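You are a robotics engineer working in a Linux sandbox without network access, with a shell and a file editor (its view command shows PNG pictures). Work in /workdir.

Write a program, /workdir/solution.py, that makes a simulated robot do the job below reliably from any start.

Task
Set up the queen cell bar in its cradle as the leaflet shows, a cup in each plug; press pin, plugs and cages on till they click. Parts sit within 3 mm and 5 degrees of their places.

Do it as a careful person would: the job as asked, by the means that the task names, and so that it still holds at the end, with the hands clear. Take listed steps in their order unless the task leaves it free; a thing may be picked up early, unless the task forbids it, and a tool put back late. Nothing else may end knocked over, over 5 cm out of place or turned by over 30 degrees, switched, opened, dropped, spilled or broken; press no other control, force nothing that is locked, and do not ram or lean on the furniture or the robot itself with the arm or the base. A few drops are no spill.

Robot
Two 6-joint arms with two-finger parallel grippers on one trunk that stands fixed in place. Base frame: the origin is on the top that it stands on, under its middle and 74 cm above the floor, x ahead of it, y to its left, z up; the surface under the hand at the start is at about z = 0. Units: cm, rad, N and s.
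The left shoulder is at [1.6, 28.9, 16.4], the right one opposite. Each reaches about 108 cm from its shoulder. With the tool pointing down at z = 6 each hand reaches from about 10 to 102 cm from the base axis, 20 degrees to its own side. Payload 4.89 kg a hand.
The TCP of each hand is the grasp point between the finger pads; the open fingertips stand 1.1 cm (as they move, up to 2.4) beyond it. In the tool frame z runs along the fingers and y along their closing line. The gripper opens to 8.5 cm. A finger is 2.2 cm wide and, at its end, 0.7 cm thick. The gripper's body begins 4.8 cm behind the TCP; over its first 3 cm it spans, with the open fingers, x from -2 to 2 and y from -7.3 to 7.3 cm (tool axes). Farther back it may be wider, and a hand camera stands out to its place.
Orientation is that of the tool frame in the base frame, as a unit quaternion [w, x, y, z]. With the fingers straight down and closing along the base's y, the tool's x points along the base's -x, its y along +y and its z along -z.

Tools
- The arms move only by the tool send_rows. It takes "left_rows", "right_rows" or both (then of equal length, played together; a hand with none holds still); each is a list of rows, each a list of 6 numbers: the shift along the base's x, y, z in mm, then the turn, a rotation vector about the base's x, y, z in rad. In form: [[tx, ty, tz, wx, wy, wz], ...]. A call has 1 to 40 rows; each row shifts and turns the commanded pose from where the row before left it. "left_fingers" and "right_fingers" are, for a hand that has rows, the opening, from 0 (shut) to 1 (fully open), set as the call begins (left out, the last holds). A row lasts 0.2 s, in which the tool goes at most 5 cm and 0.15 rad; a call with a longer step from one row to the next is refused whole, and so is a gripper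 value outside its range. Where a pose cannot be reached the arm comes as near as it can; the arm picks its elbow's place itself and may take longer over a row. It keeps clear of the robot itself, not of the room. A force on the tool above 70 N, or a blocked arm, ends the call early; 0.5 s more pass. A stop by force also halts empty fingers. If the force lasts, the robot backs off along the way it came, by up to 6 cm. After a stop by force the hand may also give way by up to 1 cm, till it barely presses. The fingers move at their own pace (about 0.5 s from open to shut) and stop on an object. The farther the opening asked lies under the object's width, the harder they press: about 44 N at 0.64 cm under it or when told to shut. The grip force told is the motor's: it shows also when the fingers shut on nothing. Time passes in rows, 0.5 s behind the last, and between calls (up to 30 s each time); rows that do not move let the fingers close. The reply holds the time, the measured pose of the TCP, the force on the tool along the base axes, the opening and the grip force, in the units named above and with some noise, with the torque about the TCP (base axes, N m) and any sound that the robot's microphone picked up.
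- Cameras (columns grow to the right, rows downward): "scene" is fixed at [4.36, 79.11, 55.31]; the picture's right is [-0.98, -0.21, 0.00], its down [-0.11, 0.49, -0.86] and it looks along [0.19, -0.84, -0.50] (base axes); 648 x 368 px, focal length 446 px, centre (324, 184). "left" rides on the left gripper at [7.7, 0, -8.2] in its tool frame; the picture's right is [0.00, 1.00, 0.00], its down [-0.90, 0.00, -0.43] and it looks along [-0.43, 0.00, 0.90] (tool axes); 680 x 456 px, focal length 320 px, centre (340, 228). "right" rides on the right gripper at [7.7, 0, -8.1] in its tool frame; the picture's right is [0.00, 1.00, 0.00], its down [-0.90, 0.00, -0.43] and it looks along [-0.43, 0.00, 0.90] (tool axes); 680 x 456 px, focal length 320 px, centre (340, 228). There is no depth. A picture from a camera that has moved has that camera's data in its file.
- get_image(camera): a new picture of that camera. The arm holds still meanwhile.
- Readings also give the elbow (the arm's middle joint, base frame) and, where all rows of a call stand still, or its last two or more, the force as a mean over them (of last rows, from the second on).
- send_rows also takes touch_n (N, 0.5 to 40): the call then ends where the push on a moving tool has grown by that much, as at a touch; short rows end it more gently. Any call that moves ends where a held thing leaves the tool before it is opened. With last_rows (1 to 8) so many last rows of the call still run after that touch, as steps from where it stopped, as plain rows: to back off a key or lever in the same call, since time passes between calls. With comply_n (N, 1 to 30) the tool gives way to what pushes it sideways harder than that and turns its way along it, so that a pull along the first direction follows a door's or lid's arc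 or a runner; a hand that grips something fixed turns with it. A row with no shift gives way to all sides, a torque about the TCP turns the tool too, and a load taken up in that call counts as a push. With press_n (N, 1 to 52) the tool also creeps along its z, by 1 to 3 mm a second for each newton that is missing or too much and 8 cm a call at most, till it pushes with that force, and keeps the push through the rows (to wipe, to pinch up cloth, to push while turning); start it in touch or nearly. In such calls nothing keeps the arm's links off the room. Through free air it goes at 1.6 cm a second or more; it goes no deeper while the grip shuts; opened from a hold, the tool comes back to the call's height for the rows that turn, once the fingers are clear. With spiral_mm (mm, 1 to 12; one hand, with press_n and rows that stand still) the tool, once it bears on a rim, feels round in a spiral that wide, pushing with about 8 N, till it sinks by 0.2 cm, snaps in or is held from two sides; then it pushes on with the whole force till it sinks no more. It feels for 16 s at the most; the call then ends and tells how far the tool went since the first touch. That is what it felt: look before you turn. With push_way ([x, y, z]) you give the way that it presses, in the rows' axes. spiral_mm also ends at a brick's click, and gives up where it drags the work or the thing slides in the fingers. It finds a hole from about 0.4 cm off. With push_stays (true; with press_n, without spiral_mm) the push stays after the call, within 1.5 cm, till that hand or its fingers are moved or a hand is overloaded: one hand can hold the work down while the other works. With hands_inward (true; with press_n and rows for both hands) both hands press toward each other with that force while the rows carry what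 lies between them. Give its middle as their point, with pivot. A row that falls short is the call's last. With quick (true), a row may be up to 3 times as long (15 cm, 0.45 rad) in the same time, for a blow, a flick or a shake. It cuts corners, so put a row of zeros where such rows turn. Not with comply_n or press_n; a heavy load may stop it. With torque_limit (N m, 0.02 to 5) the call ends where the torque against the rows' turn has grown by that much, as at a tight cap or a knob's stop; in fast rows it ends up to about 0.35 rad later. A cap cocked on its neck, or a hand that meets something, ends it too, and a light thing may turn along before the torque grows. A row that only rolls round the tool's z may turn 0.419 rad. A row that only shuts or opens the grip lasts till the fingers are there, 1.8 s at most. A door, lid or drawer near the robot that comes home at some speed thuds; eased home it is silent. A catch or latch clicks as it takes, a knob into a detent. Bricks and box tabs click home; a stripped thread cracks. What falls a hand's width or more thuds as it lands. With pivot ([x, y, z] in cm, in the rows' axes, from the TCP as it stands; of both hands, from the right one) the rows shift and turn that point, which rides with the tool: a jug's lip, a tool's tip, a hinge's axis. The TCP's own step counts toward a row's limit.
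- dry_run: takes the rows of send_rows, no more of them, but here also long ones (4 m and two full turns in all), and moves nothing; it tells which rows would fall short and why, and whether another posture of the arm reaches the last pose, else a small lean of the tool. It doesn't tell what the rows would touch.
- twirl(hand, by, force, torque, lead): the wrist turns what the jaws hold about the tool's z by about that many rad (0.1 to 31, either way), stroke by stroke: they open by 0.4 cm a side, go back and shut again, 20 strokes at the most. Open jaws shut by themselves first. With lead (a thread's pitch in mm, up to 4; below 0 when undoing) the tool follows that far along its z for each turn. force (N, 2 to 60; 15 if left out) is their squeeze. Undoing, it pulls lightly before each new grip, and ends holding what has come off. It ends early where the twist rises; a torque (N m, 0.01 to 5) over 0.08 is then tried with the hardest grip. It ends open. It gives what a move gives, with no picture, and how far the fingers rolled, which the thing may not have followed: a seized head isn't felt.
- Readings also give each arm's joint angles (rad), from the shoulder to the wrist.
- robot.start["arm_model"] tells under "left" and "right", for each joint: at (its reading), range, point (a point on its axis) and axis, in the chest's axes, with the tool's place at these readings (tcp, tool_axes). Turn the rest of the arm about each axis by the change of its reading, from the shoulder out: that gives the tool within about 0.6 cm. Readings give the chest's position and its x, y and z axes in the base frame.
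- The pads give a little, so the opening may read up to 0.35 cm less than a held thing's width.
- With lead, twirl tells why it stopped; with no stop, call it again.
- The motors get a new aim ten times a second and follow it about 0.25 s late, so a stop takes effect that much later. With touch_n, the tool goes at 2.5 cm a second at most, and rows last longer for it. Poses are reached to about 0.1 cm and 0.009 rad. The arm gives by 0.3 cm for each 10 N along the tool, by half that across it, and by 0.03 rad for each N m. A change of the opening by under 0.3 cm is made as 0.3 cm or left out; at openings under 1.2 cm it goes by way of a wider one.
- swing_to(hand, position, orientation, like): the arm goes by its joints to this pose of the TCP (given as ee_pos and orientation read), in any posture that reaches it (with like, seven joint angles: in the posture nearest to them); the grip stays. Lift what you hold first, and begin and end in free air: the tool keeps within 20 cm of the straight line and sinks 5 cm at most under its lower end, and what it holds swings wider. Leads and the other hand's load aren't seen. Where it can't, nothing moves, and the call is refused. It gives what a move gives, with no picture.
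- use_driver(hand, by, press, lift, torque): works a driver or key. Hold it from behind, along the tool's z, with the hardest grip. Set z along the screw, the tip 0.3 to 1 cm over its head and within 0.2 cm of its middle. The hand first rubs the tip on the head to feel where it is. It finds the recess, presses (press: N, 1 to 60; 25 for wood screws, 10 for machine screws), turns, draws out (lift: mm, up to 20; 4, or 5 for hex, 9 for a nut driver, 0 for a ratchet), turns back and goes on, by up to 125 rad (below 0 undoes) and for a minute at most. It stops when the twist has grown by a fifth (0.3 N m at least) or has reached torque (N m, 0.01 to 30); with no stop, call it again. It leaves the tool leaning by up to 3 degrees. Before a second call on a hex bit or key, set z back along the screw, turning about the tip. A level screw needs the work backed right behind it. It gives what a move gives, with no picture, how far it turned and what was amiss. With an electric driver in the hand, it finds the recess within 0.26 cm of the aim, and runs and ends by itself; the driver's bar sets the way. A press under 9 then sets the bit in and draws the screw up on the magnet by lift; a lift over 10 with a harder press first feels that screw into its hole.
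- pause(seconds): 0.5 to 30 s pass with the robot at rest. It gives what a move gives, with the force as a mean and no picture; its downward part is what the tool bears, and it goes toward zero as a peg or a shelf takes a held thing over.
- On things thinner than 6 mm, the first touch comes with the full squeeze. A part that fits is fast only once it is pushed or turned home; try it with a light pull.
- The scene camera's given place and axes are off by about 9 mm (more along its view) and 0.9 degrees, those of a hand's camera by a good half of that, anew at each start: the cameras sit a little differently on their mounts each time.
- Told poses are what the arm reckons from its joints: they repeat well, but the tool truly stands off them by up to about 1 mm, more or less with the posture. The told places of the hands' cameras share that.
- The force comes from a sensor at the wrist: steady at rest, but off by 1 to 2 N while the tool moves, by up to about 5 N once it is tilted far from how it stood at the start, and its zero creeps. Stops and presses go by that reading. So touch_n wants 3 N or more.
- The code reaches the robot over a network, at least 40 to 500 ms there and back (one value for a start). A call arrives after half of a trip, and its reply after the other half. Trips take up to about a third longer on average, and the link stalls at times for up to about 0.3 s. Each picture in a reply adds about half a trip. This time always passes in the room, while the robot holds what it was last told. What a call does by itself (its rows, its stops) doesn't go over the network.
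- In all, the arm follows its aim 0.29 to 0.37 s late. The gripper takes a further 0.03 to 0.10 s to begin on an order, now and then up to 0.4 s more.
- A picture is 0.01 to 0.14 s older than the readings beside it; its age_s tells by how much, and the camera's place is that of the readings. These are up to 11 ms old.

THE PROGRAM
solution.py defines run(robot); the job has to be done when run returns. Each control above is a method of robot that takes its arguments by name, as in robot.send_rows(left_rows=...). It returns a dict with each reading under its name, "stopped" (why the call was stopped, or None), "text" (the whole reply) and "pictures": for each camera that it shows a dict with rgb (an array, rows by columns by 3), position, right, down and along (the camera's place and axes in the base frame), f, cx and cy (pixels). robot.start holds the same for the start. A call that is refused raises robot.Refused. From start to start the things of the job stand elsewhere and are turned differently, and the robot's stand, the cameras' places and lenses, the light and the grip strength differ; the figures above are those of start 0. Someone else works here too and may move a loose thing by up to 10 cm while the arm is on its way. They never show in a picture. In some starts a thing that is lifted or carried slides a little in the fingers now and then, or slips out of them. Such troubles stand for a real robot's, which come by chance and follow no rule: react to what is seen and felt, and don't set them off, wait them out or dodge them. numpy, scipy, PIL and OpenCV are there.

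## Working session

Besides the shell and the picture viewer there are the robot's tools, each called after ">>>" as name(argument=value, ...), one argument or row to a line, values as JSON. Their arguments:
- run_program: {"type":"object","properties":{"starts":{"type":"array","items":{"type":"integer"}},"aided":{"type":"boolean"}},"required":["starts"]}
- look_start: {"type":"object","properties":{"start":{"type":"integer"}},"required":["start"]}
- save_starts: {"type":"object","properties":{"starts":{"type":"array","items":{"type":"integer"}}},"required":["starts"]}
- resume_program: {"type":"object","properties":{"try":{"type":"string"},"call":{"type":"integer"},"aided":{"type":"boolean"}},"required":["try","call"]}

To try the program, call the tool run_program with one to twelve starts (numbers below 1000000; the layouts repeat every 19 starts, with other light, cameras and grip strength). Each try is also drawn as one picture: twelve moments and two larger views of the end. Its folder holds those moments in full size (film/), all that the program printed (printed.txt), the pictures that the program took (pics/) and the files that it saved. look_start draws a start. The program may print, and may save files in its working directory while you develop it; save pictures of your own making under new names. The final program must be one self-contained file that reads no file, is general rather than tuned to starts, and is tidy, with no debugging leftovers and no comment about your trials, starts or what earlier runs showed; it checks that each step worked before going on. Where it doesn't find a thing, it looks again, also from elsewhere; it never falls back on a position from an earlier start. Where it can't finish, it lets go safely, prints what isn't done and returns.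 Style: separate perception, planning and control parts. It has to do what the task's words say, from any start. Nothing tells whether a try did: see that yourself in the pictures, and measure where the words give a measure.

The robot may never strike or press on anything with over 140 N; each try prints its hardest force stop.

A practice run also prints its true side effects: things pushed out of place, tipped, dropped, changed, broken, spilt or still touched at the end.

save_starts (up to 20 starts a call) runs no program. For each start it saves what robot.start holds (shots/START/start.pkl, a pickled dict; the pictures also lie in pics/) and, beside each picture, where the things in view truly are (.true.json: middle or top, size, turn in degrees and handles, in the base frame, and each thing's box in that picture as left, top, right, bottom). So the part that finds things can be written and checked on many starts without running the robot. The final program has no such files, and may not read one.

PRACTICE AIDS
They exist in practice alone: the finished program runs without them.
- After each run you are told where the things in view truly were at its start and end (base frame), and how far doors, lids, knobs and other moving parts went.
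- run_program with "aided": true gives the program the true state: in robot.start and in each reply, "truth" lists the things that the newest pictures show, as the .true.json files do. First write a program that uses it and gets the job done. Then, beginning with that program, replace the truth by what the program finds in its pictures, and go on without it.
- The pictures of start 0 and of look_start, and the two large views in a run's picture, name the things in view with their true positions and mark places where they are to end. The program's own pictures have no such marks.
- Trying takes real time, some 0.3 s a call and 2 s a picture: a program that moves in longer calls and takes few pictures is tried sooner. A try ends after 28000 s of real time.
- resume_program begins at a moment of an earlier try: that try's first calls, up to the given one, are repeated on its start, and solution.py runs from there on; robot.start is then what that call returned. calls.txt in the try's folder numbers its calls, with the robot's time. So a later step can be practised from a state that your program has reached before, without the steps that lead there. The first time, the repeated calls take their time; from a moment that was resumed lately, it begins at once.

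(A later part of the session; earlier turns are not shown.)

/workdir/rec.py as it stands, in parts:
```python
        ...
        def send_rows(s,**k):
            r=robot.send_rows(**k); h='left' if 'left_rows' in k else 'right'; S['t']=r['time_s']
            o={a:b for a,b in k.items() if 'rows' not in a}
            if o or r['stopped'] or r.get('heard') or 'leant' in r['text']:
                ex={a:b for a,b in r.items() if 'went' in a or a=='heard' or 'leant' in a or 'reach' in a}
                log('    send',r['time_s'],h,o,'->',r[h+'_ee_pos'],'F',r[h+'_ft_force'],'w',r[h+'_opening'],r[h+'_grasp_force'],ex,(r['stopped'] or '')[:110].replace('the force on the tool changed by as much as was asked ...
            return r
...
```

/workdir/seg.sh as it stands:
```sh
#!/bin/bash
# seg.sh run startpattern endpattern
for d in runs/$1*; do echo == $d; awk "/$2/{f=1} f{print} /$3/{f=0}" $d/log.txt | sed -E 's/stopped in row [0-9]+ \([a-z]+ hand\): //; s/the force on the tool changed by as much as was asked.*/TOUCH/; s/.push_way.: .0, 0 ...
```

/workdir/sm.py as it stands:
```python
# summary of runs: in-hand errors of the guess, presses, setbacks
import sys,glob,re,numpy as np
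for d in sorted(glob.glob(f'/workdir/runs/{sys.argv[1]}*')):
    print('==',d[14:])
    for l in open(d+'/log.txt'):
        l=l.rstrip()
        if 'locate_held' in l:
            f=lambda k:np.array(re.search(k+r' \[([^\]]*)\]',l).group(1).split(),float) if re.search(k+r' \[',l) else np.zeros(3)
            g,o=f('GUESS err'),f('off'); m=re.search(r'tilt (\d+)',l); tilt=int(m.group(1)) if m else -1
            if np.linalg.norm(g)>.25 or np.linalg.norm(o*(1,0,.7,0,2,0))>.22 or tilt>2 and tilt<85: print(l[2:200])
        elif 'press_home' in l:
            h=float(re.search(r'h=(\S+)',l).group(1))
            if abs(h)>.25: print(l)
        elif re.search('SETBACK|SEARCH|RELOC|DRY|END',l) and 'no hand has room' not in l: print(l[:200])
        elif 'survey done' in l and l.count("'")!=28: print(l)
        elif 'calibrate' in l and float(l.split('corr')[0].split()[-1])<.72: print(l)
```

>>> run_program(
  starts=[6,7,10,11,12,13,14,15,16,17,18,27],
  aided=true,
)

```text
start 6: the program ran to its end; ended at 808 s after 455 calls; force stops 0; side effects: none; picture: runs/018_start6/film.png
truly, at the start (base frame, cm): cell bar middle [20.1, 0.2, 0.9], turned -98.0 degrees; cell cup middle [49.0, -3.6, 0.9], turned -100.0 degrees; cell cup middle [33.9, 45.2, 0.9], turned 152.0 degrees; cell cup middle [26.1, 20.4, 0.9], turned -174.0 degrees; cell cup middle [32.8, 40.6, 0.9], turned -162.0 degrees; cup plug middle [49.1, 24.9, 1.1], turned -51.0 degrees; queen cage middle [28.6, -11.0, 1.5], turned -110.0 degrees; cup plug middle [44.6, 26.0, 1.1], turned 12.0 degrees; queen cage middle [38.5, -23.5, 1.5], turned 51.0 degrees; cup plug middle [37.4, 22.5, 1.1], turned 95.0 degrees; queen cage middle [25.9, -43.5, 1.5], turned 161.0 degrees;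 cup plug middle [47.1, 12.3, 1.1], turned -55.0 degrees; queen cage middle [49.6, -20.2, 1.5], turned -94.0 degrees; year pin middle [42.6, -14.9, 0.8], turned -18.0 degrees; leaflet middle [64.7, 6.6, 13.3], turned -95.0 degrees
truly, at the end (base frame, cm): cell bar middle [37.5, 0.0, 3.5], turned -90.0 degrees; cell cup middle [37.5, -9.4, 6.2], turned -115.0 degrees; cell cup middle [37.6, 3.5, 6.2], turned 93.0 degrees; cell cup middle [37.5, -3.4, 6.2], turned 156.0 degrees; cell cup middle [37.6, 9.5, 6.2], turned 143.0 degrees; cup plug middle [37.5, -3.5, 4.8], turned -126.0 degrees; queen cage middle [37.5, 3.5, 7.2], turned 76.0 degrees; cup plug middle [37.5, -9.5, 4.8], turned -49.0 degrees; queen cage middle [37.5, -3.5, 7.2], turned 46.0 degrees; cup plug middle [37.5, 9.5, 4.8], turned 69.0 degrees; queen cage middle [37.5, 9.5, 7.2], turned 20.0 degrees; cup plug middle [37.5, 3.5, 4.8], turned -113.0 degrees; queen cage middle [37.5, -9.5, 7.2], turned 46.0 degrees; year pin middle [37.5, 0.0, 3.8], turned 97.0 degrees
The plug: it is not where it was seen.
The cell bar is set up.

start 7: the program ran to its end; ended at 836 s after 428 calls; force stops 0; side effects: none; picture: runs/018_start7/film.png
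truly, at the start (base frame, cm): cell bar middle [22.2, 19.7, 0.9], turned -100.0 degrees; cell cup middle [54.0, -8.7, 0.9], turned -116.0 degrees; cell cup middle [46.1, 4.1, 0.9], turned 126.0 degrees; cell cup middle [48.1, -1.0, 0.9], turned 98.0 degrees; cup plug middle [34.9, 25.4, 1.1], turned 143.0 degrees; queen cage middle [21.0, -11.1, 1.5], turned 29.0 degrees; cup plug middle [30.6, 1.9, 1.1], turned 93.0 degrees; queen cage middle [51.7, -16.3, 1.5], turned 134.0 degrees; cup plug middle [45.3, 32.3, 1.1], turned 29.0 degrees; queen cage middle [44.3, -7.2, 1.5], turned 64.0 degrees; cup plug middle [30.1, -18.9, 1.1], turned 163.0 degrees; queen cage middle [36.9, -41.6, 1.5], turned 167.0 degrees; year pin middle [50.8, -38.1, 0.8], turned 92.0 degrees; leaflet middle [68.1, -12.6, 13.3], turned -89.0 degrees; top bar middle [49.9, 50.5, 0.9], turned -90.0 degrees; top bar middle [44.6, 50.5, 0.9], turned -90.0 degrees
truly, at the end (base frame, cm): cell bar middle [37.5, -10.0, 3.5], turned -90.0 degrees; cell cup middle [37.5, -0.5, 6.2], turned -78.0 degrees; cell cup middle [37.5, -6.6, 6.2], turned 126.0 degrees; cell cup middle [37.5, -19.5, 6.2], turned 85.0 degrees; queen cage middle [37.5, -13.5, 7.2], turned 163.0 degrees; cup plug middle [37.5, -0.5, 4.8], turned 142.0 degrees; queen cage middle [37.5, -19.5, 7.2], turned -43.0 degrees; cup plug middle [37.5, -6.5, 4.8], turned 44.0 degrees; queen cage middle [37.5, -6.5, 7.2], turned 32.0 degrees; cup plug middle [37.5, -13.5, 4.8], turned -138.0 degrees; queen cage middle [37.5, -0.5, 7.2], turned 56.0 degrees; year pin middle [37.5, -10.0, 3.8], turned -94.0 degrees
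The cell bar is set up.

start 10: the program ran to its end; ended at 738 s after 451 calls; force stops 0; side effects: none; picture: runs/018_start10/film.png
truly, at the start (base frame, cm): cell bar middle [11.0, -20.7, 0.9], turned 132.0 degrees; cell cup middle [40.1, 9.4, 0.9], turned 72.0 degrees; cell cup middle [43.1, 4.5, 0.9], turned 1.0 degrees; cup plug middle [17.6, 8.4, 1.1], turned -81.0 degrees; queen cage middle [42.2, -16.4, 1.5], turned 139.0 degrees; cup plug middle [43.7, 26.9, 1.1], turned -74.0 degrees; queen cage middle [22.6, -40.1, 1.5], turned 10.0 degrees; cup plug middle [24.3, 35.0, 1.1], turned -89.0 degrees; queen cage middle [31.2, -24.8, 1.5], turned -104.0 degrees; cup plug middle [21.7, -5.3, 1.1], turned 76.0 degrees; queen cage middle [39.9, -2.1, 1.5], turned 43.0 degrees; year pin middle [26.3, -14.6, 0.8], turned 155.0 degrees; leaflet middle [60.2, -10.9, 13.3], turned -93.0 degrees; top bar middle [44.9, 55.5, 0.9], turned -90.0 degrees
truly, at the end (base frame, cm): cell bar middle [32.5, -5.0, 3.5], turned 90.0 degrees; cell cup middle [32.5, -14.5, 6.2], turned 57.0 degrees; cell cup middle [32.5, -8.5, 6.2], turned -175.0 degrees; cell cup middle [32.5, -1.5, 6.2], turned -126.0 degrees; cell cup middle [32.5, 4.5, 6.2], turned 16.0 degrees; cup plug middle [32.5, -8.5, 4.8], turned -112.0 degrees; queen cage middle [32.5, -1.5, 7.2], turned 44.0 degrees; cup plug middle [32.5, -14.5, 4.8], turned -135.0 degrees; queen cage middle [32.5, -14.5, 7.2], turned 39.0 degrees; cup plug middle [32.5, 4.5, 4.8], turned -90.0 degrees; queen cage middle [32.5, 4.5, 7.2], turned -6.0 degrees; cup plug middle [32.5, -1.5, 4.8], turned 61.0 degrees; queen cage middle [32.5, -8.5, 7.2], turned 45.0 degrees; year pin middle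 [32.5, -5.0, 3.8], turned -3.0 degrees
The cell bar is set up.

start 11: the program ran to its end; ended at 738 s after 410 calls; force stops 0; side effects: none; picture: runs/018_start11/film.png
truly, at the start (base frame, cm): cell bar middle [51.9, 5.7, 0.9], turned 92.0 degrees; cell cup middle [21.0, 40.4, 0.9], turned 146.0 degrees; cell cup middle [52.5, 24.3, 0.9], turned 20.0 degrees; cell cup middle [44.9, 31.9, 0.9], turned -9.0 degrees; cell cup middle [34.7, 42.2, 0.9], turned 141.0 degrees; cup plug middle [20.8, 29.0, 1.1], turned 68.0 degrees; queen cage middle [41.1, -23.1, 1.5], turned 11.0 degrees; cup plug middle [9.7, 25.5, 1.1], turned 142.0 degrees; queen cage middle [52.9, -34.9, 1.5], turned 20.0 degrees; cup plug middle [44.0, -5.4, 1.1], turned -31.0 degrees; queen cage middle [29.5, -4.2, 1.5], turned -112.0 degrees; cup plug middle [32.6, 13.5, 1.1], turned -96.0 degrees; queen cage middle [49.1, -26.5, 1.5], turned -106.0 degrees; year pin middle [42.6, -36.4, 0.8], turned -19.0 degrees; leaflet middle [66.8, 0.2, 13.3], turned -93.0 degrees
truly, at the end (base frame, cm): cell bar middle [37.5, 0.0, 3.5], turned 90.0 degrees; cell cup middle [37.5, -3.5, 6.2], turned -54.0 degrees; cell cup middle [37.5, -9.5, 6.2], turned 69.0 degrees; cup plug middle [37.5, -3.5, 4.8], turned 37.0 degrees; queen cage middle [37.5, -3.5, 7.2], turned 45.0 degrees; queen cage middle [37.5, 9.5, 7.2], turned 32.0 degrees; cup plug middle [37.5, -9.5, 4.8], turned -90.0 degrees; queen cage middle [37.5, -9.5, 7.2], turned -29.0 degrees; queen cage middle [37.5, 3.5, 7.2], turned 43.0 degrees; year pin middle [37.5, 0.0, 3.8], turned -71.0 degrees
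The cell bar is set up.

start 12: the program ran to its end; ended at 903 s after 506 calls; force stops 0; side effects: none; picture: runs/018_start12/film.png
truly, at the start (base frame, cm): cell bar middle [44.1, -27.1, 0.9], turned -97.0 degrees; cell cup middle [8.7, -15.7, 0.9], turned 38.0 degrees; cell cup middle [21.0, -19.8, 0.9], turned -84.0 degrees; cell cup middle [22.7, -5.8, 0.9], turned -159.0 degrees; cell cup middle [16.0, -30.7, 0.9], turned -1.0 degrees; cup plug middle [35.5, 7.2, 1.1], turned 119.0 degrees; queen cage middle [12.4, -74.4, 1.5], turned 97.0 degrees; cup plug middle [17.6, -25.5, 1.1], turned 89.0 degrees; queen cage middle [14.7, -62.3, 1.5], turned 94.0 degrees; cup plug middle [25.8, -29.7, 1.1], turned -38.0 degrees; queen cage middle [17.0, -51.1, 1.5], turned -118.0 degrees; cup plug middle [47.7, 1.7, 1.1], turned 59.0 degrees; queen cage middle [43.9, -60.8, 1.5], turned -5.0 degrees; year pin middle [42.5, -50.1, 0.8], turned 49.0 degrees; top bar middle [44.9, 25.5, 0.9], turned -90.0 degrees; top bar middle [39.6, 25.5, 0.9], turned -90.0 degrees
truly, at the end (base frame, cm): cell bar middle [32.5, -35.0, 3.5], turned -90.0 degrees; cell cup middle [32.5, -31.5, 6.2], turned -25.0 degrees; cell cup middle [32.6, -44.5, 6.2], turned -145.0 degrees; cell cup middle [32.6, -25.6, 6.2], turned -87.0 degrees; queen cage middle [32.5, -38.5, 7.2], turned 34.0 degrees; cup plug middle [32.6, -25.5, 4.9], turned 15.0 degrees; queen cage middle [32.5, -31.5, 7.2], turned 32.0 degrees; cup plug middle [32.6, -44.5, 4.8], turned -83.0 degrees; queen cage middle [32.5, -25.5, 7.2], turned -118.0 degrees; cup plug middle [32.5, -38.5, 4.8], turned -45.0 degrees; queen cage middle [32.5, -44.5, 7.2], turned 62.0 degrees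; year pin middle [32.5, -35.0, 3.8], turned -100.0 degrees
The cage: it lies otherwise than planned for.
The cage: it cannot be put there as it is held.
The cell bar is set up.

start 13: the program ran to its end; ended at 564 s after 290 calls; force stops 0; side effects: none; picture: runs/018_start13/film.png
truly, at the start (base frame, cm): cell bar middle [12.6, -24.2, 0.9], turned -148.0 degrees; cup plug middle [24.5, 19.7, 1.1], turned 65.0 degrees; queen cage middle [42.6, -49.2, 1.5], turned -167.0 degrees; cup plug middle [62.9, 18.4, 1.1], turned 103.0 degrees; queen cage middle [35.6, -35.2, 1.5], turned 161.0 degrees; cup plug middle [46.8, 19.5, 1.1], turned 45.0 degrees; queen cage middle [39.6, -41.0, 1.5], turned -177.0 degrees; cup plug middle [18.4, 0.5, 1.1], turned 151.0 degrees; queen cage middle [53.6, -54.0, 1.5], turned -3.0 degrees; year pin middle [44.7, -21.7, 0.8], turned -85.0 degrees; leaflet middle [58.6, -15.8, 13.3], turned -88.0 degrees
truly, at the end (base frame, cm): cell bar middle [37.5, -10.0, 3.5], turned -90.0 degrees; cell cup middle [12.1, -4.5, 0.9], turned 71.0 degrees; cell cup middle [23.9, -2.5, 0.9], turned -74.0 degrees; cell cup middle [33.1, 37.0, 0.9], turned -16.0 degrees; cell cup middle [18.0, 16.3, 0.9], turned 8.0 degrees; cup plug middle [24.5, 19.7, 1.1], turned 65.0 degrees; queen cage middle [42.6, -49.2, 1.5], turned -167.0 degrees; cup plug middle [62.9, 18.4, 1.1], turned 103.0 degrees; queen cage middle [35.6, -35.2, 1.5], turned 161.0 degrees; cup plug middle [46.8, 19.5, 1.1], turned 45.0 degrees; queen cage middle [39.6, -41.0, 1.5], turned -177.0 degrees; cup plug middle [18.4, 0.5, 1.1], turned 151.0 degrees; queen cage middle [53.6, -54.0, 1.5], turned -3.0 degrees; year pin middle [38.6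, -8.8, 4.4], turned 18.0 degrees
The pin: it is not seen in its seat.
Stopping: no loose pin can be found.
Not seated: 1 x pin, 4 x plug, 4 x cup, 4 x cage.

start 14: the program ran to its end; ended at 743 s after 400 calls; force stops 0; side effects: none; picture: runs/018_start14/film.png
truly, at the start (base frame, cm): cell bar middle [18.7, -0.7, 0.9], turned -119.0 degrees; cell cup middle [18.1, 22.1, 0.9], turned -82.0 degrees; cell cup middle [42.0, 14.9, 0.9], turned 114.0 degrees; cup plug middle [45.4, 39.0, 1.1], turned 158.0 degrees; queen cage middle [41.5, -21.7, 1.5], turned 102.0 degrees; cup plug middle [32.6, 21.4, 1.1], turned -91.0 degrees; cup plug middle [27.1, 24.6, 1.1], turned -15.0 degrees; queen cage middle [46.2, -10.2, 1.5], turned -134.0 degrees; cup plug middle [10.3, 27.5, 1.1], turned 170.0 degrees; queen cage middle [42.5, -34.7, 1.5], turned -177.0 degrees; year pin middle [24.9, -22.6, 0.8], turned 170.0 degrees; leaflet middle [62.5, -9.4, 13.3], turned -91.0 degrees
truly, at the end (base frame, cm): cell bar middle [32.5, -5.0, 3.5], turned -90.0 degrees; cell cup middle [32.6, 4.6, 6.2], turned -82.0 degrees; queen cage middle [32.5, -1.5, 7.2], turned 76.0 degrees; cup plug middle [32.5, -1.5, 4.8], turned -133.0 degrees; queen cage middle [32.5, -8.5, 7.2], turned 29.0 degrees; cup plug middle [32.5, -8.5, 4.8], turned -76.0 degrees; queen cage middle [32.5, -14.5, 7.2], turned 43.0 degrees; cup plug middle [32.5, 4.5, 4.8], turned -129.0 degrees; queen cage middle [32.5, 4.5, 7.2], turned 59.0 degrees; year pin middle [32.5, -5.0, 3.8], turned -71.0 degrees
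The cell bar is set up.

start 15: the program ran to its end; ended at 710 s after 463 calls; force stops 0; side effects: none; picture: runs/018_start15/film.png
truly, at the start (base frame, cm): cell bar middle [16.9, 13.2, 0.9], turned -101.0 degrees; cell cup middle [47.0, 8.6, 0.9], turned -22.0 degrees; cell cup middle [48.8, 4.4, 0.9], turned 61.0 degrees; cell cup middle [28.2, -11.7, 0.9], turned -44.0 degrees; cup plug middle [25.1, 35.7, 1.1], turned -170.0 degrees; queen cage middle [47.9, -28.6, 1.5], turned 103.0 degrees; cup plug middle [30.3, 12.8, 1.1], turned 76.0 degrees; queen cage middle [26.5, -18.9, 1.5], turned -16.0 degrees; cup plug middle [16.6, 32.0, 1.1], turned 61.0 degrees; queen cage middle [26.4, 2.3, 1.5], turned 47.0 degrees; cup plug middle [33.6, 22.2, 1.1], turned 171.0 degrees; queen cage middle [46.0, -7.6, 1.5], turned -85.0 degrees; year pin middle [27.4, -30.6, 0.8], turned 9.0 degrees; leaflet middle [65.1, -11.6, 13.3], turned -85.0 degrees; top bar middle [49.9, 60.5, 0.9], turned -90.0 degrees
truly, at the end (base frame, cm): cell bar middle [37.5, 0.0, 3.5], turned -90.0 degrees; cell cup middle [37.5, 9.6, 6.1], turned -63.0 degrees; cell cup middle [37.6, 3.5, 6.2], turned -22.0 degrees; cell cup middle [37.6, -3.5, 6.2], turned 61.0 degrees; cell cup middle [37.5, -9.4, 6.2], turned -45.0 degrees; cup plug middle [37.5, 3.5, 4.8], turned -79.0 degrees; queen cage middle [37.5, -3.5, 7.2], turned 46.0 degrees; cup plug middle [37.5, -9.5, 4.8], turned 46.0 degrees; queen cage middle [37.5, 3.5, 7.2], turned 47.0 degrees; cup plug middle [37.5, 9.5, 4.8], turned 122.0 degrees; queen cage middle [37.5, 9.5, 7.2], turned 29.0 degrees; cup plug middle [37.5, -3.5, 4.8], turned 173.0 degrees; queen cage middle [37.5,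 -9.5, 7.2], turned 45.0 degrees; year pin middle [37.5, 0.0, 3.8], turned -122.0 degrees
The plug: the fingers shut to 1.27 cm on what should be 2.10 cm wide.
The cell bar is set up.

start 16: the program ran to its end; ended at 854 s after 453 calls; force stops 0; side effects: none; picture: runs/018_start16/film.png
truly, at the start (base frame, cm): cell bar middle [16.9, 5.5, 0.9], turned -114.0 degrees; cell cup middle [47.7, 4.6, 0.9], turned -45.0 degrees; cell cup middle [35.9, 27.5, 0.9], turned -153.0 degrees; cell cup middle [51.1, 30.1, 0.9], turned 148.0 degrees; cell cup middle [29.8, 38.1, 0.9], turned -22.0 degrees; cup plug middle [38.4, 9.0, 1.1], turned -104.0 degrees; queen cage middle [45.8, -32.1, 1.5], turned -79.0 degrees; cup plug middle [35.1, 22.2, 1.1], turned 77.0 degrees; queen cage middle [22.7, -33.6, 1.5], turned -15.0 degrees; cup plug middle [42.9, 4.3, 1.1], turned 161.0 degrees; queen cage middle [49.7, -47.3, 1.5], turned 64.0 degrees; cup plug middle [24.9, -21.2, 1.1], turned 54.0 degrees; queen cage middle [46.5, -13.8, 1.5], turned 94.0 degrees; year pin middle [32.2, -26.8, 0.8], turned 92.0 degrees; leaflet middle [64.5, -7.0, 13.3], turned -96.0 degrees; top bar middle [49.9, 50.5, 0.9], turned -90.0 degrees
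truly, at the end (base frame, cm): cell bar middle [37.5, -10.0, 3.5], turned -90.0 degrees; cell cup middle [37.5, -13.5, 6.2], turned -62.0 degrees; cell cup middle [37.5, -6.5, 6.2], turned 161.0 degrees; cell cup middle [37.6, -19.4, 6.2], turned 104.0 degrees; cell cup middle [37.6, -0.5, 6.2], turned -128.0 degrees; cup plug middle [37.5, -0.5, 4.8], turned -73.0 degrees; queen cage middle [37.5, -0.5, 7.2], turned 46.0 degrees; cup plug middle [37.5, -19.5, 4.8], turned 34.0 degrees; queen cage middle [37.5, -13.5, 7.2], turned 30.0 degrees; cup plug middle [37.5, -6.5, 4.8], turned -63.0 degrees; queen cage middle [37.5, -6.5, 7.2], turned 28.0 degrees; cup plug middle [37.5, -13.5, 4.8], turned 39.0 degrees; queen cage middle [37.5, -19.5, 7.2], turned 44.0 degrees; year pin middle [37.5, -10.0, 3.8], turned 81.0 degrees
The cell bar is set up.

start 17: the program ran to its end; ended at 419 s after 169 calls; force stops 0; side effects: none; picture: runs/018_start17/film.png
truly, at the start (base frame, cm): cell bar middle [16.6, -16.3, 0.9], turned 34.0 degrees; cell cup middle [34.8, 3.7, 0.9], turned 74.0 degrees; cell cup middle [58.9, 9.7, 0.9], turned 46.0 degrees; cell cup middle [31.7, 16.5, 0.9], turned 7.0 degrees; cell cup middle [17.8, 13.5, 0.9], turned -110.0 degrees; cup plug middle [48.7, 8.4, 1.1], turned -104.0 degrees; queen cage middle [28.6, -68.7, 1.5], turned -156.0 degrees; cup plug middle [35.3, 23.2, 1.1], turned 5.0 degrees; queen cage middle [38.4, -51.7, 1.5], turned 14.0 degrees; cup plug middle [29.5, 10.5, 1.1], turned -26.0 degrees; queen cage middle [46.6, -17.0, 1.5], turned 109.0 degrees; cup plug middle [47.3, -24.7, 1.1], turned 138.0 degrees; queen cage middle [45.8, -38.1, 1.5], turned 46.0 degrees; year pin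 middle [47.4, -47.2, 0.8], turned 103.0 degrees; leaflet middle [64.5, -19.8, 13.3], turned -91.0 degrees
truly, at the end (base frame, cm): cell bar middle [37.5, -20.0, 3.5], turned 90.0 degrees; cell cup middle [34.8, 3.7, 0.9], turned 74.0 degrees; cell cup middle [58.9, 9.7, 0.9], turned 46.0 degrees; cell cup middle [31.7, 16.5, 0.9], turned 7.0 degrees; cell cup middle [17.8, 13.5, 0.9], turned -110.0 degrees; cup plug middle [48.7, 8.4, 1.1], turned -104.0 degrees; queen cage middle [28.6, -68.7, 1.5], turned -156.0 degrees; cup plug middle [35.3, 23.2, 1.1], turned 5.0 degrees; queen cage middle [38.4, -51.7, 1.5], turned 14.0 degrees; cup plug middle [29.5, 10.5, 1.1], turned -26.0 degrees; queen cage middle [49.4, -15.7, 1.5], turned 28.0 degrees; cup plug middle [47.3, -24.7, 1.1], turned 138.0 degrees; queen cage middle [45.8, -38.1, 1.5], turned 46.0 degrees; year pin middle [45.1, -19.3, 1.0], turned 30.0 degrees
The pin: it is not seen in its seat.
The pin: no hand has room to take it.
The pin: no hand has room to take it.
The pin: no hand has room to take it.
The pin: no hand has room to take it.
The pin: no hand has room to take it.
The pin: no hand has room to take it.
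The pin: no hand has room to take it.
The pin: no hand has room to take it.
The pin: no hand has room to take it.
The pin: no hand has room to take it.
The pin: no hand has room to take it.
Stopping: a pin could not be seated.
Not seated: 1 x pin, 4 x plug, 4 x cup, 4 x cage.

start 18: the program ran to its end; ended at 628 s after 412 calls; force stops 0; side effects: none; picture: runs/018_start18/film.png
truly, at the start (base frame, cm): cell bar middle [32.3, 12.7, 0.9], turned 80.0 degrees; cell cup middle [47.3, 15.5, 0.9], turned 45.0 degrees; cell cup middle [44.5, -10.8, 0.9], turned -37.0 degrees; cup plug middle [57.6, 30.7, 1.1], turned 104.0 degrees; queen cage middle [48.6, -25.7, 1.5], turned 14.0 degrees; cup plug middle [47.2, 1.8, 1.1], turned -87.0 degrees; queen cage middle [37.8, -30.0, 1.5], turned -30.0 degrees; cup plug middle [23.0, -3.6, 1.1], turned -35.0 degrees; queen cage middle [50.7, -35.6, 1.5], turned 84.0 degrees; cup plug middle [16.0, 33.6, 1.1], turned -36.0 degrees; queen cage middle [37.6, -39.5, 1.5], turned -44.0 degrees; year pin middle [57.9, -32.9, 0.8], turned 43.0 degrees; leaflet middle [66.6, -1.8, 13.3], turned -93.0 degrees
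truly, at the end (base frame, cm): cell bar middle [37.5, -10.0, 3.5], turned 90.0 degrees; cell cup middle [37.5, -13.4, 6.2], turned 31.0 degrees; cell cup middle [37.5, -6.4, 6.2], turned -151.0 degrees; cell cup middle [37.5, -0.4, 6.2], turned -21.0 degrees; queen cage middle [37.5, -0.5, 7.2], turned 107.0 degrees; cup plug middle [37.5, -6.5, 4.8], turned -43.0 degrees; queen cage middle [37.5, -6.5, 7.2], turned 29.0 degrees; queen cage middle [37.5, -19.5, 7.2], turned 28.0 degrees; queen cage middle [37.5, -13.5, 7.2], turned 31.0 degrees; year pin middle [37.5, -10.0, 3.8], turned 72.0 degrees
The cell bar is set up.

start 27: the program ran to its end; ended at 836 s after 460 calls; force stops 0; side effects: none; picture: runs/018_start27/film.png
truly, at the start (base frame, cm): cell bar middle [21.4, -15.1, 0.9], turned 102.0 degrees; cell cup middle [48.3, 29.8, 0.9], turned 106.0 degrees; cell cup middle [47.0, 35.8, 0.9], turned -50.0 degrees; cup plug middle [8.5, -3.2, 1.1], turned 170.0 degrees; queen cage middle [41.1, -16.6, 1.5], turned 77.0 degrees; cup plug middle [47.1, 12.7, 1.1], turned 152.0 degrees; queen cage middle [19.4, -35.0, 1.5], turned -179.0 degrees; cup plug middle [21.6, 6.0, 1.1], turned -68.0 degrees; queen cage middle [44.3, -26.2, 1.5], turned 24.0 degrees; cup plug middle [16.9, 16.2, 1.1], turned 166.0 degrees; queen cage middle [39.5, 0.3, 1.5], turned -68.0 degrees; year pin middle [35.7, -28.0, 0.8], turned 51.0 degrees; leaflet middle [61.8, 1.0, 13.3], turned -93.0 degrees
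truly, at the end (base frame, cm): cell bar middle [32.5, 0.0, 3.5], turned 90.0 degrees; cell cup middle [32.6, -9.6, 6.2], turned 89.0 degrees; cell cup middle [32.5, 3.4, 6.2], turned 34.0 degrees; cell cup middle [32.6, 9.5, 6.2], turned -151.0 degrees; cell cup middle [32.6, -3.5, 6.2], turned -65.0 degrees; cup plug middle [32.5, 9.5, 4.8], turned -127.0 degrees; queen cage middle [32.5, -9.5, 7.2], turned 43.0 degrees; cup plug middle [32.6, -9.5, 4.8], turned 167.0 degrees; queen cage middle [32.5, 9.5, 7.2], turned 58.0 degrees; cup plug middle [32.5, -3.5, 4.8], turned -53.0 degrees; queen cage middle [32.5, 3.5, 7.2], turned 61.0 degrees; cup plug middle [32.5, 3.5, 4.8], turned 180.0 degrees; queen cage middle [32.5, -3.5, 7.2], turned 46.0 degrees; year pin middle [32.5, 0.0, 3.8], turned -75.0 degrees
The cell bar is set up.
```

```bash
cd /workdir; sed -i "s/if abs(h)>.25: print(l)/if abs(h)>.25 and 'pin' not in l and 'cage' not in l or h>.55: print(l)/; s/elif 'press_home' in l:/elif 'press_on' in l and ('False' in l or 'pin' not in last): print(l)\n        elif 'press_home' in l:\n            last=l/; s/SETBACK|SEARCH|RELOC|DRY|END/SETBACK|DRY/" sm.py; python sm.py 018; for s in 13 17; do ./seg.sh 018_start$s 'PLAN.*pin.* seat at' 'SEARCH' 190 | head -24; done; for s in 6 7 10 11 ; do ./seg.sh 018_start$s 'locate_held.*pin.*tilt [0-9] ' 'press_on' 150 | grep -v "fingers\|locate_held"; done
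```

```text
== 018_start10
locate_held #24 pin off [-0.22 -0.07  0.12  0.    0.01 -0.  ] sup 0.61 shown 1.00 0.3s err [-0.05  0.07 -0.27] true [16.0, 24.2, 4.9] yaw 45.0 tilt 90 GUESS err [ 0.06 -0.14 -0.15]
locate_held #27 pin off [ 0.08 -0.03 -0.07  0.    0.1  -0.  ] sup 0.56 shown 1.00 0.4s err [0.08 0.1  0.06] true [32.5, -5.0, 7.2] yaw -3.0 tilt 0 GUESS err [ 0.11 -0.07  0.1 ]
locate_held #54 cage off [-0.22 -0.06  0.17 -0.   -0.   -0.  ] sup 0.75 shown 1.00 0.3s err [ 0.09 -0.   -0.24] true [32.5, -14.4, 12.7] yaw 36.0 tilt 1 GUESS err [0.07 0.04 0.04]
locate_held #57 cage off [-0.23 -0.06  0.17  0.   -0.01  0.  ] sup 0.72 shown 1.00 0.3s err [-0.01  0.01 -0.18] true [32.5, -8.5, 12.6] yaw 45.0 tilt 1 GUESS err [-0.04  0.06  0.1 ]
== 018_start11
locate_held #51 cage off [-0.21 -0.05  0.21  0.   -0.01  0.  ] sup 0.80 shown 1.00 0.3s err [-0.05 -0.03 -0.17] true [37.5, -9.5, 12.6] yaw -29.0 tilt 1 GUESS err [ 0.   -0.    0.12]
== 018_start12
    DRY refused right hand would fall short: row 10, 11, 12, 13, 14, 15 (row 10: the arm would meet the robot's body; short by 2.3 cm and 0.175 rad; another posture of the arm reaches the last pose)
SETBACK 806.3 #67 it lies otherwise than planned for
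locate_held #69 cage off [-0.1   0.01  0.05  0.   -0.26 -0.  ] sup 0.75 shown 1.00 0.4s err [-0.06 -0.1  -0.2 ] true [22.1, -11.8, 5.0] yaw -82.0 tilt 75 GUESS err [-0.06 -0.16  0.52]
SETBACK 846.9 #69 it cannot be put there as it is held
== 018_start13
SETBACK 270.3 #27 it is not seen in its seat
== 018_start14
== 018_start15
SETBACK 256.5 #30 the fingers shut to 1.27 cm on what should be 2.10 cm wide
== 018_start16
== 018_start17
SETBACK 232.7 #27 it is not seen in its seat
== 018_start18
== 018_start27
  press_on h=0.06 clicked=False
== 018_start6
SETBACK 340.8 #36 it is not where it was seen
locate_held #65 cage off [-0.26 -0.05  0.22 -0.    0.02 -0.  ] sup 0.70 shown 1.00 0.3s err [-0.1   0.16 -0.12] true [23.8, -0.1, 5.2] yaw -151.0 tilt 91 GUESS err [ 0.09 -0.09  0.02]
== 018_start7
== runs/018_start13
PLAN t=176.6 pin seat [ 37.51 -10.03   2.8 ] loose 1/13 0.8s seat at [ 44.72 -21.74   0.79] st 0 m=1.96 g=-1.06 w=1.58 pick [-86. -35.] 1.56 o=2.9 place [-90.  55.] 1.46 o=2.9
 180.6 left_fingers: 0.3388235294117647 -> [28.19, -13.61, 11.37] F [0.9, 0.1, 2.2] w 2.88 0.0  
  locate_resting #23 pin off [ 0. -0. -0.  0.  0.  0.] sup 0.68 shown 1.00 0.1s err [ 0.06  0.   -0.01] true [44.7, -21.7, 0.8] yaw -85.0 tilt 90 
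 190.8 touch_n: 6 -> [44.51, -19.96, 3.66] F [-0.2, -0.6, 0.8] w 2.88 0.1  
 197.6 touch_n: 5 -> [44.64, -19.9, 2.72] F [-0.2, -1.1, 0.8] w 2.88 0.1  
 199.1 touch_n: 5 -> [44.62, -19.99, 2.72] F [0.1, -1.0, 0.6] w 2.88 0.0  
 201.0 left_fingers: 0.0 -> [44.63, -19.99, 2.73] F [-0.4, -1.0, 0.5] w 1.58 26.1  
  locate_held #24 pin off [-0.02  0.02  0.   -0.   -0.07 -0.  ] sup 0.56 shown 1.00 0.3s err [-0.02  0.03  0.01] true [37.5, -10.1, 7.1] yaw -92.0 tilt 1 GUESS err [-0.04  0.08  0.06] 
 215.6 touch_n: 4 -> [37.61, -11.95, 6.6] F [0.5, -0.5, 0.0] w 1.58 25.7  
 222.2 touch_n: 4 -> [37.5, -11.95, 6.2] F [1.3, -0.6, 1.0] w 1.58 25.8  TOUCH
 239.9 spiral_mm: 3, press_n: 12.0,  -> [37.56, -11.65, 5.86] F [-2.7, 2.3, 9.8] w 1.55 25.6 went [0.06, 0.3, -0.28] 
  press_home pin h=0.41 clicked=False lateral [0.03 0.31]
 242.7 left_fingers: 0.3388235294117647 -> [37.55, -11.65, 5.9] F [0.9, -0.8, -0.1] w 2.88 0.1  
  locate_seated #25 pin off [-0.    0.01 -0.16 -0.   -0.    0.  ] sup 0.12 shown 1.00 0.0s err [-1.1  -1.23 -0.76] true [38.6, -8.8, 4.4] yaw 18.0 tilt 90 
 263.5 left_fingers: 1.0 -> [30.31, -12.84, 7.11] F [1.0, 0.6, 1.9] w 8.53 0.1  
  locate_seated #26 pin off [ 0.  0.  1.  0.  0. -0.] sup 0.20 shown 1.00 0.0s err [-1.09 -1.22  0.4 ] true [38.6, -8.8, 4.4] yaw 18.0 tilt 90 
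  locate_seated #27 pin off [ 0.01 -0.01  1.05  0.    0.01 -0.  ] sup 0.21 shown 1.00 0.0s err [-1.08 -1.21  0.45] true [38.6, -8.8, 4.4] yaw 18.0 tilt 90 
SETBACK 270.3 #27 it is not seen in its seat
SEARCH pin [array([ 37.51, -10.03,   2.8 ])]
== runs/018_start17
PLAN t=144.0 pin seat [ 37.51 -19.99   2.8 ] loose 1/13 0.5s seat at [ 47.28 -47.19   0.79] st 0 m=2.52 g=-1.06 w=1.58 pick [-77.  60.] 1.84 o=2.9 place [ 90. -30.] 1.75 o=2.9
 161.6 right_fingers: 0.3388235294117647 -> [8.46, -13.21, 60.17] F [0.2, 1.0, -0.4] w 2.92 0.1  
  locate_resting #23 pin off [ 0.  0. -0.  0.  0. -0.] sup 0.81 shown 1.00 0.1s err [-0.05 -0.01 -0.01] true [47.4, -47.2, 0.8] yaw 103.0 tilt 90 
 171.4 touch_n: 6 -> [47.92, -50.1, 2.76] F [-1.1, 0.1, -1.9] w 2.92 0.0  
 177.0 touch_n: 5 -> [47.79, -49.24, 2.24] F [-1.0, 0.6, -2.5] w 2.92 0.1  
 178.7 right_fingers: 0.0 -> [47.79, -49.24, 2.23] F [-1.0, 0.1, -1.9] w 1.58 29.0  
  locate_held #24 pin off [-0.04 -0.    0.13 -0.   -0.02  0.  ] sup 0.74 shown 1.00 0.5s err [-0.02  0.13 -0.03] true [37.4, -20.0, 7.2] yaw -92.0 tilt 0 GUESS err [-0.02  0.02  0.05] 
 192.2 touch_n: 4 -> [37.51, -21.51, 6.93] F [-0.1, 1.0, -1.0] w 1.58 28.9  
 198.0 touch_n: 4 -> [37.51, -21.49, 6.54] F [-0.7, 0.5, 0.1] w 1.58 28.8  TOUCH
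 215.4 spiral_mm: 3, press_n: 12.0,  -> [37.69, -21.34, 6.28] F [-10.0, 5.4, 7.6] w 1.55 29.1 went [0.17, 0.18, -0.19] 
  press_home pin h=0.45 clicked=False lateral [0.2  0.14]
 218.1 right_fingers: 0.3388235294117647 -> [37.67, -21.34, 6.33] F [-0.7, 0.9, -1.6] w 2.88 0.0  
  locate_seated #25 pin off [ 0.   -0.    1.17  0.    0.   -0.  ] sup 0.24 shown 1.00 0.0s err [-7.58 -0.69  3.97] true [45.1, -19.3, 1.0] yaw 30.0 tilt 180 
 226.6 right_fingers: 1.0 -> [30.43, -17.27, 7.18] F [-1.0, -0.2, 0.8] w 8.53 0.0  
  locate_seated #26 pin off [ 0.   -0.    0.57  0.    0.   -0.  ] sup 0.16 shown 1.00 0.0s err [-7.58 -0.69  3.37] true [45.1, -19.3, 1.0] yaw 30.0 tilt 180 
  locate_seated #27 pin off [ 0.    0.   -0.02  0.    0.    0.  ] sup 0.12 shown 1.00 0.0s err [-7.59 -0.68  2.78] true [45.1, -19.3, 1.0] yaw 30.0 tilt 180 
SETBACK 232.7 #27 it is not seen in its seat
PLAN t=232.7 pin seat [ 37.51 -19.99   2.8 ] loose 1/13 14.6s None
SETBACK 232.7 #27 no hand has room to take it
SEARCH pin [array([ 37.51, -19.99,   2.8 ]), array([ 45.11, -19.28,   1.  ])]
== runs/018_start6
 236.2 touch_n: 4 -> [37.55, 1.52, 6.82] F [0.4, -2.0, 1.2] w 1.57 42.9  
 239.2 touch_n: 4 -> [37.53, 1.4, 6.52] F [0.9, -2.0, 2.4] w 1.57 42.9  TOUCH
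 248.2 spiral_mm: 3, press_n: 12.0,  -> [37.47, 1.44, 6.27] F [1.8, -2.7, 1.7] w 1.57 43.0 went [-0.08, 0.07, -0.22] SANK
  press_home pin h=0.49 clicked=False lateral [-0.07 -0.02]
  locate_seated #29 pin off [ 0.    0.02  0.36 -0.01  0.   -0.  ] sup 0.59 shown 1.00 0.0s err [ 0.08 -0.04 -0.14] true [37.4, 0.1, 4.3] yaw 97.0 tilt
 259.8 touch_n: 4 -> [37.57, 0.07, 8.58] F [0.0, -0.4, -0.2] w 0.0 34.6  
 261.9 touch_n: 4 -> [37.54, -0.03, 7.75] F [0.2, -1.2, 1.5] w 0.0 34.6  TOUCH
 264.2 press_n: 25,  -> [37.59, -0.23, 7.15] F [-3.1, -1.8, 24.4] w 0.0 33.4 heard: snap 
  press_on h=0.05 clicked=True
== runs/018_start7
 220.0 touch_n: 4 -> [37.32, -11.47, 6.91] F [1.7, 0.0, -0.8] w 1.6 35.0  
 226.0 touch_n: 4 -> [37.45, -11.4, 6.7] F [2.9, 0.8, -0.1] w 1.6 34.7  TOUCH
 235.6 spiral_mm: 3, press_n: 12.0,  -> [37.42, -11.06, 6.3] F [1.6, -0.6, -0.8] w 1.6 34.5 went [0.0, 0.33, -0.2] SANK
  press_home pin h=0.49 clicked=False lateral [0.03 0.36]
  locate_seated #25 pin off [ 0.    0.01  0.71 -0.01  0.   -0.  ] sup 0.64 shown 1.00 0.0s err [ 0.02 -0.1   0.21] true [37.4, -9.9, 4.3] yaw -93.0 ti
 248.4 touch_n: 4 -> [37.49, -10.04, 8.65] F [0.0, 0.2, 0.4] w 0.0 25.4  
 250.8 touch_n: 4 -> [37.41, -10.01, 7.77] F [0.1, -0.2, 0.3] w 0.0 25.6  TOUCH
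 253.3 press_n: 25,  -> [37.48, -10.17, 7.09] F [-4.1, -6.8, 25.7] w 0.0 25.1 heard: snap 
  press_on h=-0.06 clicked=True
== runs/018_start10
 234.9 touch_n: 4 -> [32.51, -3.41, 6.88] F [-0.3, -1.2, 0.7] w 1.59 24.1  
 240.1 touch_n: 4 -> [32.54, -3.51, 6.59] F [0.3, -0.6, 0.9] w 1.59 23.6  TOUCH
 253.8 spiral_mm: 3, press_n: 12.0,  -> [32.61, -3.47, 6.2] F [-0.5, -0.1, 2.0] w 1.59 23.9 went [0.08, 0.05, -0.34] SANK
  press_home pin h=0.47 clicked=False lateral [0.09 0.01]
  locate_seated #28 pin off [-0.   -0.03  0.6   0.02  0.01 -0.  ] sup 0.66 shown 1.00 0.0s err [-0.01  0.1   0.1 ] true [32.6, -5.1, 4.3] yaw -3.0 til
 264.8 touch_n: 4 -> [32.53, -5.06, 8.61] F [-0.4, 0.0, 0.9] w 0.0 19.8  
 266.8 touch_n: 4 -> [32.55, -5.05, 7.72] F [0.1, -0.3, 1.5] w 0.0 19.0  TOUCH
 268.9 press_n: 25,  -> [32.53, -5.07, 7.12] F [-4.7, 4.6, 25.0] w 0.0 13.7 heard: snap 
  press_on h=-0.01 clicked=True
== runs/018_start11
 184.8 touch_n: 4 -> [38.0, -1.89, 6.49] F [-1.8, 1.6, 0.5] w 1.6 25.9  
 189.5 touch_n: 4 -> [38.01, -1.9, 6.04] F [-0.6, 2.3, 2.1] w 1.6 25.5  TOUCH
 203.6 spiral_mm: 3, press_n: 12.0,  -> [37.82, -1.68, 5.68] F [-1.2, 1.1, 1.2] w 1.6 25.6 went [-0.17, 0.24, -0.27] SANK
  press_home pin h=0.37 clicked=False lateral [-0.16  0.25]
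  locate_seated #25 pin off [-0.01  0.03  0.65 -0.02 -0.    0.  ] sup 0.66 shown 1.00 0.0s err [ 0.03 -0.11  0.15] true [37.4, 0.1, 4.3] yaw -70.0 til
 215.7 touch_n: 4 -> [37.42, -0.02, 8.61] F [0.0, 0.3, 0.5] w 0.0 21.0  
 217.9 touch_n: 4 -> [37.59, -0.11, 7.72] F [-0.3, -1.2, 2.2] w 0.0 21.5  TOUCH
 220.3 press_n: 25,  -> [37.64, -0.23, 7.12] F [-2.2, -2.1, 23.8] w 0.0 15.5 heard: snap 
  press_on h=-0.02 clicked=True
```

```bash
cd /workdir; grep -E "^[0-9]+ (19[0-9]|18[5-9])\.[0-9] s" runs/018_start17/calls.txt | tr '\n' ';'; echo; grep -E "^[0-9]+ (21[0-9]|22[0-3])\.[0-9] s" runs/018_start13/calls.txt | tr '\n' ';'; cat > solution.py <<'E'
import numpy as np
np.set_printoptions(suppress=True,precision=2,linewidth=200)
def run(robot):
    st=robot.start; h=min(('left','right'),key=lambda h:st[h+'_ee_pos'][2]); S=dict(st)
    L=open('log.txt','w')
    def send(rows,**k):
        r=robot.send_rows(**{h+'_rows':[list(map(float,x)) for x in rows]},**k); S.update(r); return r
    P=lambda:np.array(S[h+'_ee_pos']); Z=[0]*6
    def to(p,**k): return send([[*(10*(p-P())),0,0,0],Z],**k)
    p0=P(); send([Z]*3); F0=np.array(S[h+'_ft_force'])
    for dx,dy in [(0,0),(.1,0),(.2,0),(.35,0),(-.1,0),(-.2,0),(-.35,0),(0,.1),(0,.2),(0,.35),(0,-.1),(0,-.2),(0,-.35),(.1,.1),(.1,-.1),(-.1,.1),(-.1,-.1)]:
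        g=p0+(dx,dy,0); to(g+(0,0,.6)); to(g); a=P()
        send([[0,0,-1,0,0,0]]*3+[Z]); b=P()
        r=send([Z]*8,press_n=4,push_way=[0,0,-1]); r=send([Z]*4,press_n=4,push_way=[0,0,-1])
        print((dx,dy),'before',b-p0,'at',P()-p0,'F',np.array(S[h+'_ft_force'])-F0,r.get('heard',''),file=L,flush=True)
        to(np.r_[P()[:2],p0[2]])
E
```

```text
119 188.1 s send_rows;120 188.3 s get_image;121 190.1 s send_rows;122 192.2 s send_rows;123 193.4 s send_rows;124 194.7 s send_rows;125 195.9 s send_rows;126 198.0 s send_rows;
114 210.7 s send_rows;115 211.1 s get_image;116 213.2 s send_rows;117 215.6 s send_rows;118 217.1 s send_rows;119 218.7 s send_rows;120 220.2 s send_rows;121 222.2 s send_rows;
```

>>> resume_program(
  try="018_start17",
  call=125,
)

```text
start 17: the program ran to its end; ended at 360 s after 103 calls; force stops 0; side effects: cell pin is still touched; picture: runs/019_start17/film.png
truly, at the start (base frame, cm): cell bar middle [16.6, -16.3, 0.9], turned 34.0 degrees; cell cup middle [34.8, 3.7, 0.9], turned 74.0 degrees; cell cup middle [58.9, 9.7, 0.9], turned 46.0 degrees; cell cup middle [31.7, 16.5, 0.9], turned 7.0 degrees; cell cup middle [17.8, 13.5, 0.9], turned -110.0 degrees; cup plug middle [48.7, 8.4, 1.1], turned -104.0 degrees; queen cage middle [28.6, -68.7, 1.5], turned -156.0 degrees; cup plug middle [35.3, 23.2, 1.1], turned 5.0 degrees; queen cage middle [38.4, -51.7, 1.5], turned 14.0 degrees; cup plug middle [29.5, 10.5, 1.1], turned -26.0 degrees; queen cage middle [46.6, -17.0, 1.5], turned 109.0 degrees; cup plug middle [47.3, -24.7, 1.1], turned 138.0 degrees; queen cage middle [45.8, -38.1, 1.5], turned 46.0 degrees; year pin middle [47.4, -47.2, 0.8], turned 103.0 degrees; leaflet middle [64.5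, -19.8, 13.3], turned -91.0 degrees
truly, at the end (base frame, cm): cell bar middle [37.5, -20.0, 3.5], turned 90.0 degrees; cell cup middle [34.8, 3.7, 0.9], turned 74.0 degrees; cell cup middle [58.9, 9.7, 0.9], turned 46.0 degrees; cell cup middle [31.7, 16.5, 0.9], turned 7.0 degrees; cell cup middle [17.8, 13.5, 0.9], turned -110.0 degrees; cup plug middle [48.7, 8.4, 1.1], turned -104.0 degrees; queen cage middle [28.6, -68.7, 1.5], turned -156.0 degrees; cup plug middle [35.3, 23.2, 1.1], turned 5.0 degrees; queen cage middle [38.4, -51.7, 1.5], turned 14.0 degrees; cup plug middle [29.5, 10.5, 1.1], turned -26.0 degrees; queen cage middle [46.6, -17.0, 1.5], turned 109.0 degrees; cup plug middle [47.3, -24.7, 1.1], turned 138.0 degrees; queen cage middle [45.8, -38.1, 1.5], turned 46.0 degrees; year pin middle [37.5, -20.2, 4.9], turned -93.0 degrees; leaflet middle [64.5, -19.8, 13.3], turned -91.0 degrees
```

>>> resume_program(
  try="018_start13",
  call=120,
)

```text
start 13: the program ran to its end; ended at 413 s after 103 calls; force stops 0; side effects: cell pin is still touched; picture: runs/020_start13/film.png
truly, at the start (base frame, cm): cell bar middle [12.6, -24.2, 0.9], turned -148.0 degrees; cup plug middle [24.5, 19.7, 1.1], turned 65.0 degrees; queen cage middle [42.6, -49.2, 1.5], turned -167.0 degrees; cup plug middle [62.9, 18.4, 1.1], turned 103.0 degrees; queen cage middle [35.6, -35.2, 1.5], turned 161.0 degrees; cup plug middle [46.8, 19.5, 1.1], turned 45.0 degrees; queen cage middle [39.6, -41.0, 1.5], turned -177.0 degrees; cup plug middle [18.4, 0.5, 1.1], turned 151.0 degrees; queen cage middle [53.6, -54.0, 1.5], turned -3.0 degrees; year pin middle [44.7, -21.7, 0.8], turned -85.0 degrees; leaflet middle [58.6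, -15.8, 13.3], turned -88.0 degrees
truly, at the end (base frame, cm): cell bar middle [37.5, -10.0, 3.5], turned -90.0 degrees; cell cup middle [12.1, -4.5, 0.9], turned 71.0 degrees; cell cup middle [23.9, -2.5, 0.9], turned -74.0 degrees; cell cup middle [18.0, 16.3, 0.9], turned 8.0 degrees; cup plug middle [24.5, 19.7, 1.1], turned 65.0 degrees; queen cage middle [42.6, -49.2, 1.5], turned -167.0 degrees; cup plug middle [62.9, 18.4, 1.1], turned 103.0 degrees; queen cage middle [35.6, -35.2, 1.5], turned 161.0 degrees; cup plug middle [46.8, 19.5, 1.1], turned 45.0 degrees; queen cage middle [39.6, -41.0, 1.5], turned -177.0 degrees; cup plug middle [18.4, 0.5, 1.1], turned 151.0 degrees; queen cage middle [53.6, -54.0, 1.5], turned -3.0 degrees; year pin middle [37.4, -10.2, 4.7], turned -93.0 degrees; leaflet middle [58.6, -15.8, 13.3], turned -88.0 degrees
```

```bash
cd /workdir; cat runs/019*/log.txt; echo; cat runs/020*/log.txt
```

```text
(0, 0) before [ 0.    0.02 -0.34] at [ 0.01 -0.01 -0.54] F [-1.9  0.5  3.7] 
(0.1, 0) before [ 0.12 -0.08 -0.31] at [ 0.05 -0.02 -0.51] F [-4.9 -1.2  4.1] 
(0.2, 0) before [ 0.23  0.04 -0.32] at [ 0.26  0.02 -0.36] F [-1.3 -0.1  3.7] 
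(0.35, 0) before [ 0.4  -0.03 -0.31] at [ 0.44 -0.06 -0.35] F [-1.8 -0.1  4.3] 
(-0.1, 0) before [-0.06  0.04 -0.3 ] at [-0.01  0.   -0.58] F [-2.7  0.3  6.5] 
(-0.2, 0) before [-0.2  -0.05 -0.27] at [-0.1  -0.06 -0.54] F [1.  1.6 5.5] 
(-0.35, 0) before [-0.38  0.03 -0.32] at [-0.36  0.01 -0.36] F [-1.6 -0.3  3.9] 
(0, 0.1) before [-0.02  0.1  -0.29] at [ 0.01  0.09 -0.6 ] F [-2.6  0.2  4. ] 
(0, 0.2) before [ 0.08  0.21 -0.29] at [ 0.02  0.2  -0.58] F [-2.4 -0.3  3.9] 
(0, 0.35) before [ 0.03  0.4  -0.28] at [ 0.08  0.42 -0.41] F [-1.5 -0.3  3.8] 
(0, -0.1) before [-0.07 -0.14 -0.34] at [-0.02 -0.15 -0.41] F [-2.2 -0.1  7. ] 
(0, -0.2) before [ 0.04 -0.19 -0.33] at [ 0.07 -0.2  -0.42] F [-2.   0.2  6.9] 
(0, -0.35) before [ 0.   -0.33 -0.33] at [ 0.01 -0.35 -0.4 ] F [-2.6  0.   6.7] 
(0.1, 0.1) before [ 0.13  0.1  -0.34] at [ 0.05  0.1  -0.44] F [-3.9  0.5  4.5] 
(0.1, -0.1) before [ 0.07 -0.07 -0.33] at [ 0.09 -0.06 -0.44] F [-1.6  0.3  4. ] 
(-0.1, 0.1) before [-0.12  0.08 -0.3 ] at [-0.04  0.07 -0.59] F [-1.5  0.8  4.8] 
(-0.1, -0.1) before [-0.03 -0.13 -0.23] at [-0.02 -0.14 -0.43] F [-2.5 -0.1  7.6] 

(0, 0) before [ 0.05 -0.09 -0.27] at [ 0.04 -0.09 -0.36] F [0.  0.7 4.4] 
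(0.1, 0) before [ 0.08  0.01 -0.23] at [ 0.05 -0.01 -0.35] F [-0.6  0.7  3.4] 
(0.2, 0) before [ 0.1  -0.02 -0.19] at [ 0.11 -0.01 -0.23] F [-3.8 -0.4  4. ] 
(0.35, 0) before [ 0.35 -0.06 -0.21] at [ 0.35 -0.07 -0.21] F [-0.3  0.4  3.9] 
(-0.1, 0) before [-0.13 -0.04 -0.22] at [-0.13 -0.04 -0.22] F [-0.2  0.6  3.8] 
(-0.2, 0) before [-0.15 -0.02 -0.21] at [-0.15 -0.03 -0.21] F [0.5 0.6 3.8] 
(-0.35, 0) before [-0.33 -0.03 -0.21] at [-0.33 -0.04 -0.22] F [0.2 0.4 3.8] 
(0, 0.1) before [ 0.06  0.08 -0.26] at [ 0.07  0.09 -0.4 ] F [-0.3  0.7  3.4] 
(0, 0.2) before [ 0.02  0.13 -0.22] at [ 0.    0.15 -0.42] F [-0.5  0.5  3.9] 
(0, 0.35) before [-0.08  0.42 -0.21] at [-0.08  0.41 -0.22] F [-0.2  1.   5.9] 
(0, -0.1) before [ 0.03 -0.1  -0.24] at [ 0.03 -0.11 -0.25] F [-0.2  0.7  6.3] 
(0, -0.2) before [-0.02 -0.2  -0.24] at [-0.02 -0.21 -0.24] F [0.4 1.  4.1] 
(0, -0.35) before [-0.01 -0.43 -0.22] at [-0.01 -0.44 -0.22] F [-0.1  0.5  4.1] 
(0.1, 0.1) before [ 0.04  0.07 -0.25] at [ 0.06  0.08 -0.37] F [0.1 0.5 3.7] 
(0.1, -0.1) before [ 0.14 -0.1  -0.22] at [ 0.14 -0.11 -0.23] F [0.2 0.8 4.2] 
(-0.1, 0.1) before [-0.06  0.06 -0.23] at [-0.05  0.08 -0.44] F [1.  0.5 3.5] 
(-0.1, -0.1) before [-0.14 -0.13 -0.24] at [-0.14 -0.14 -0.25] F [0.3 0.4 6.1] 
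```

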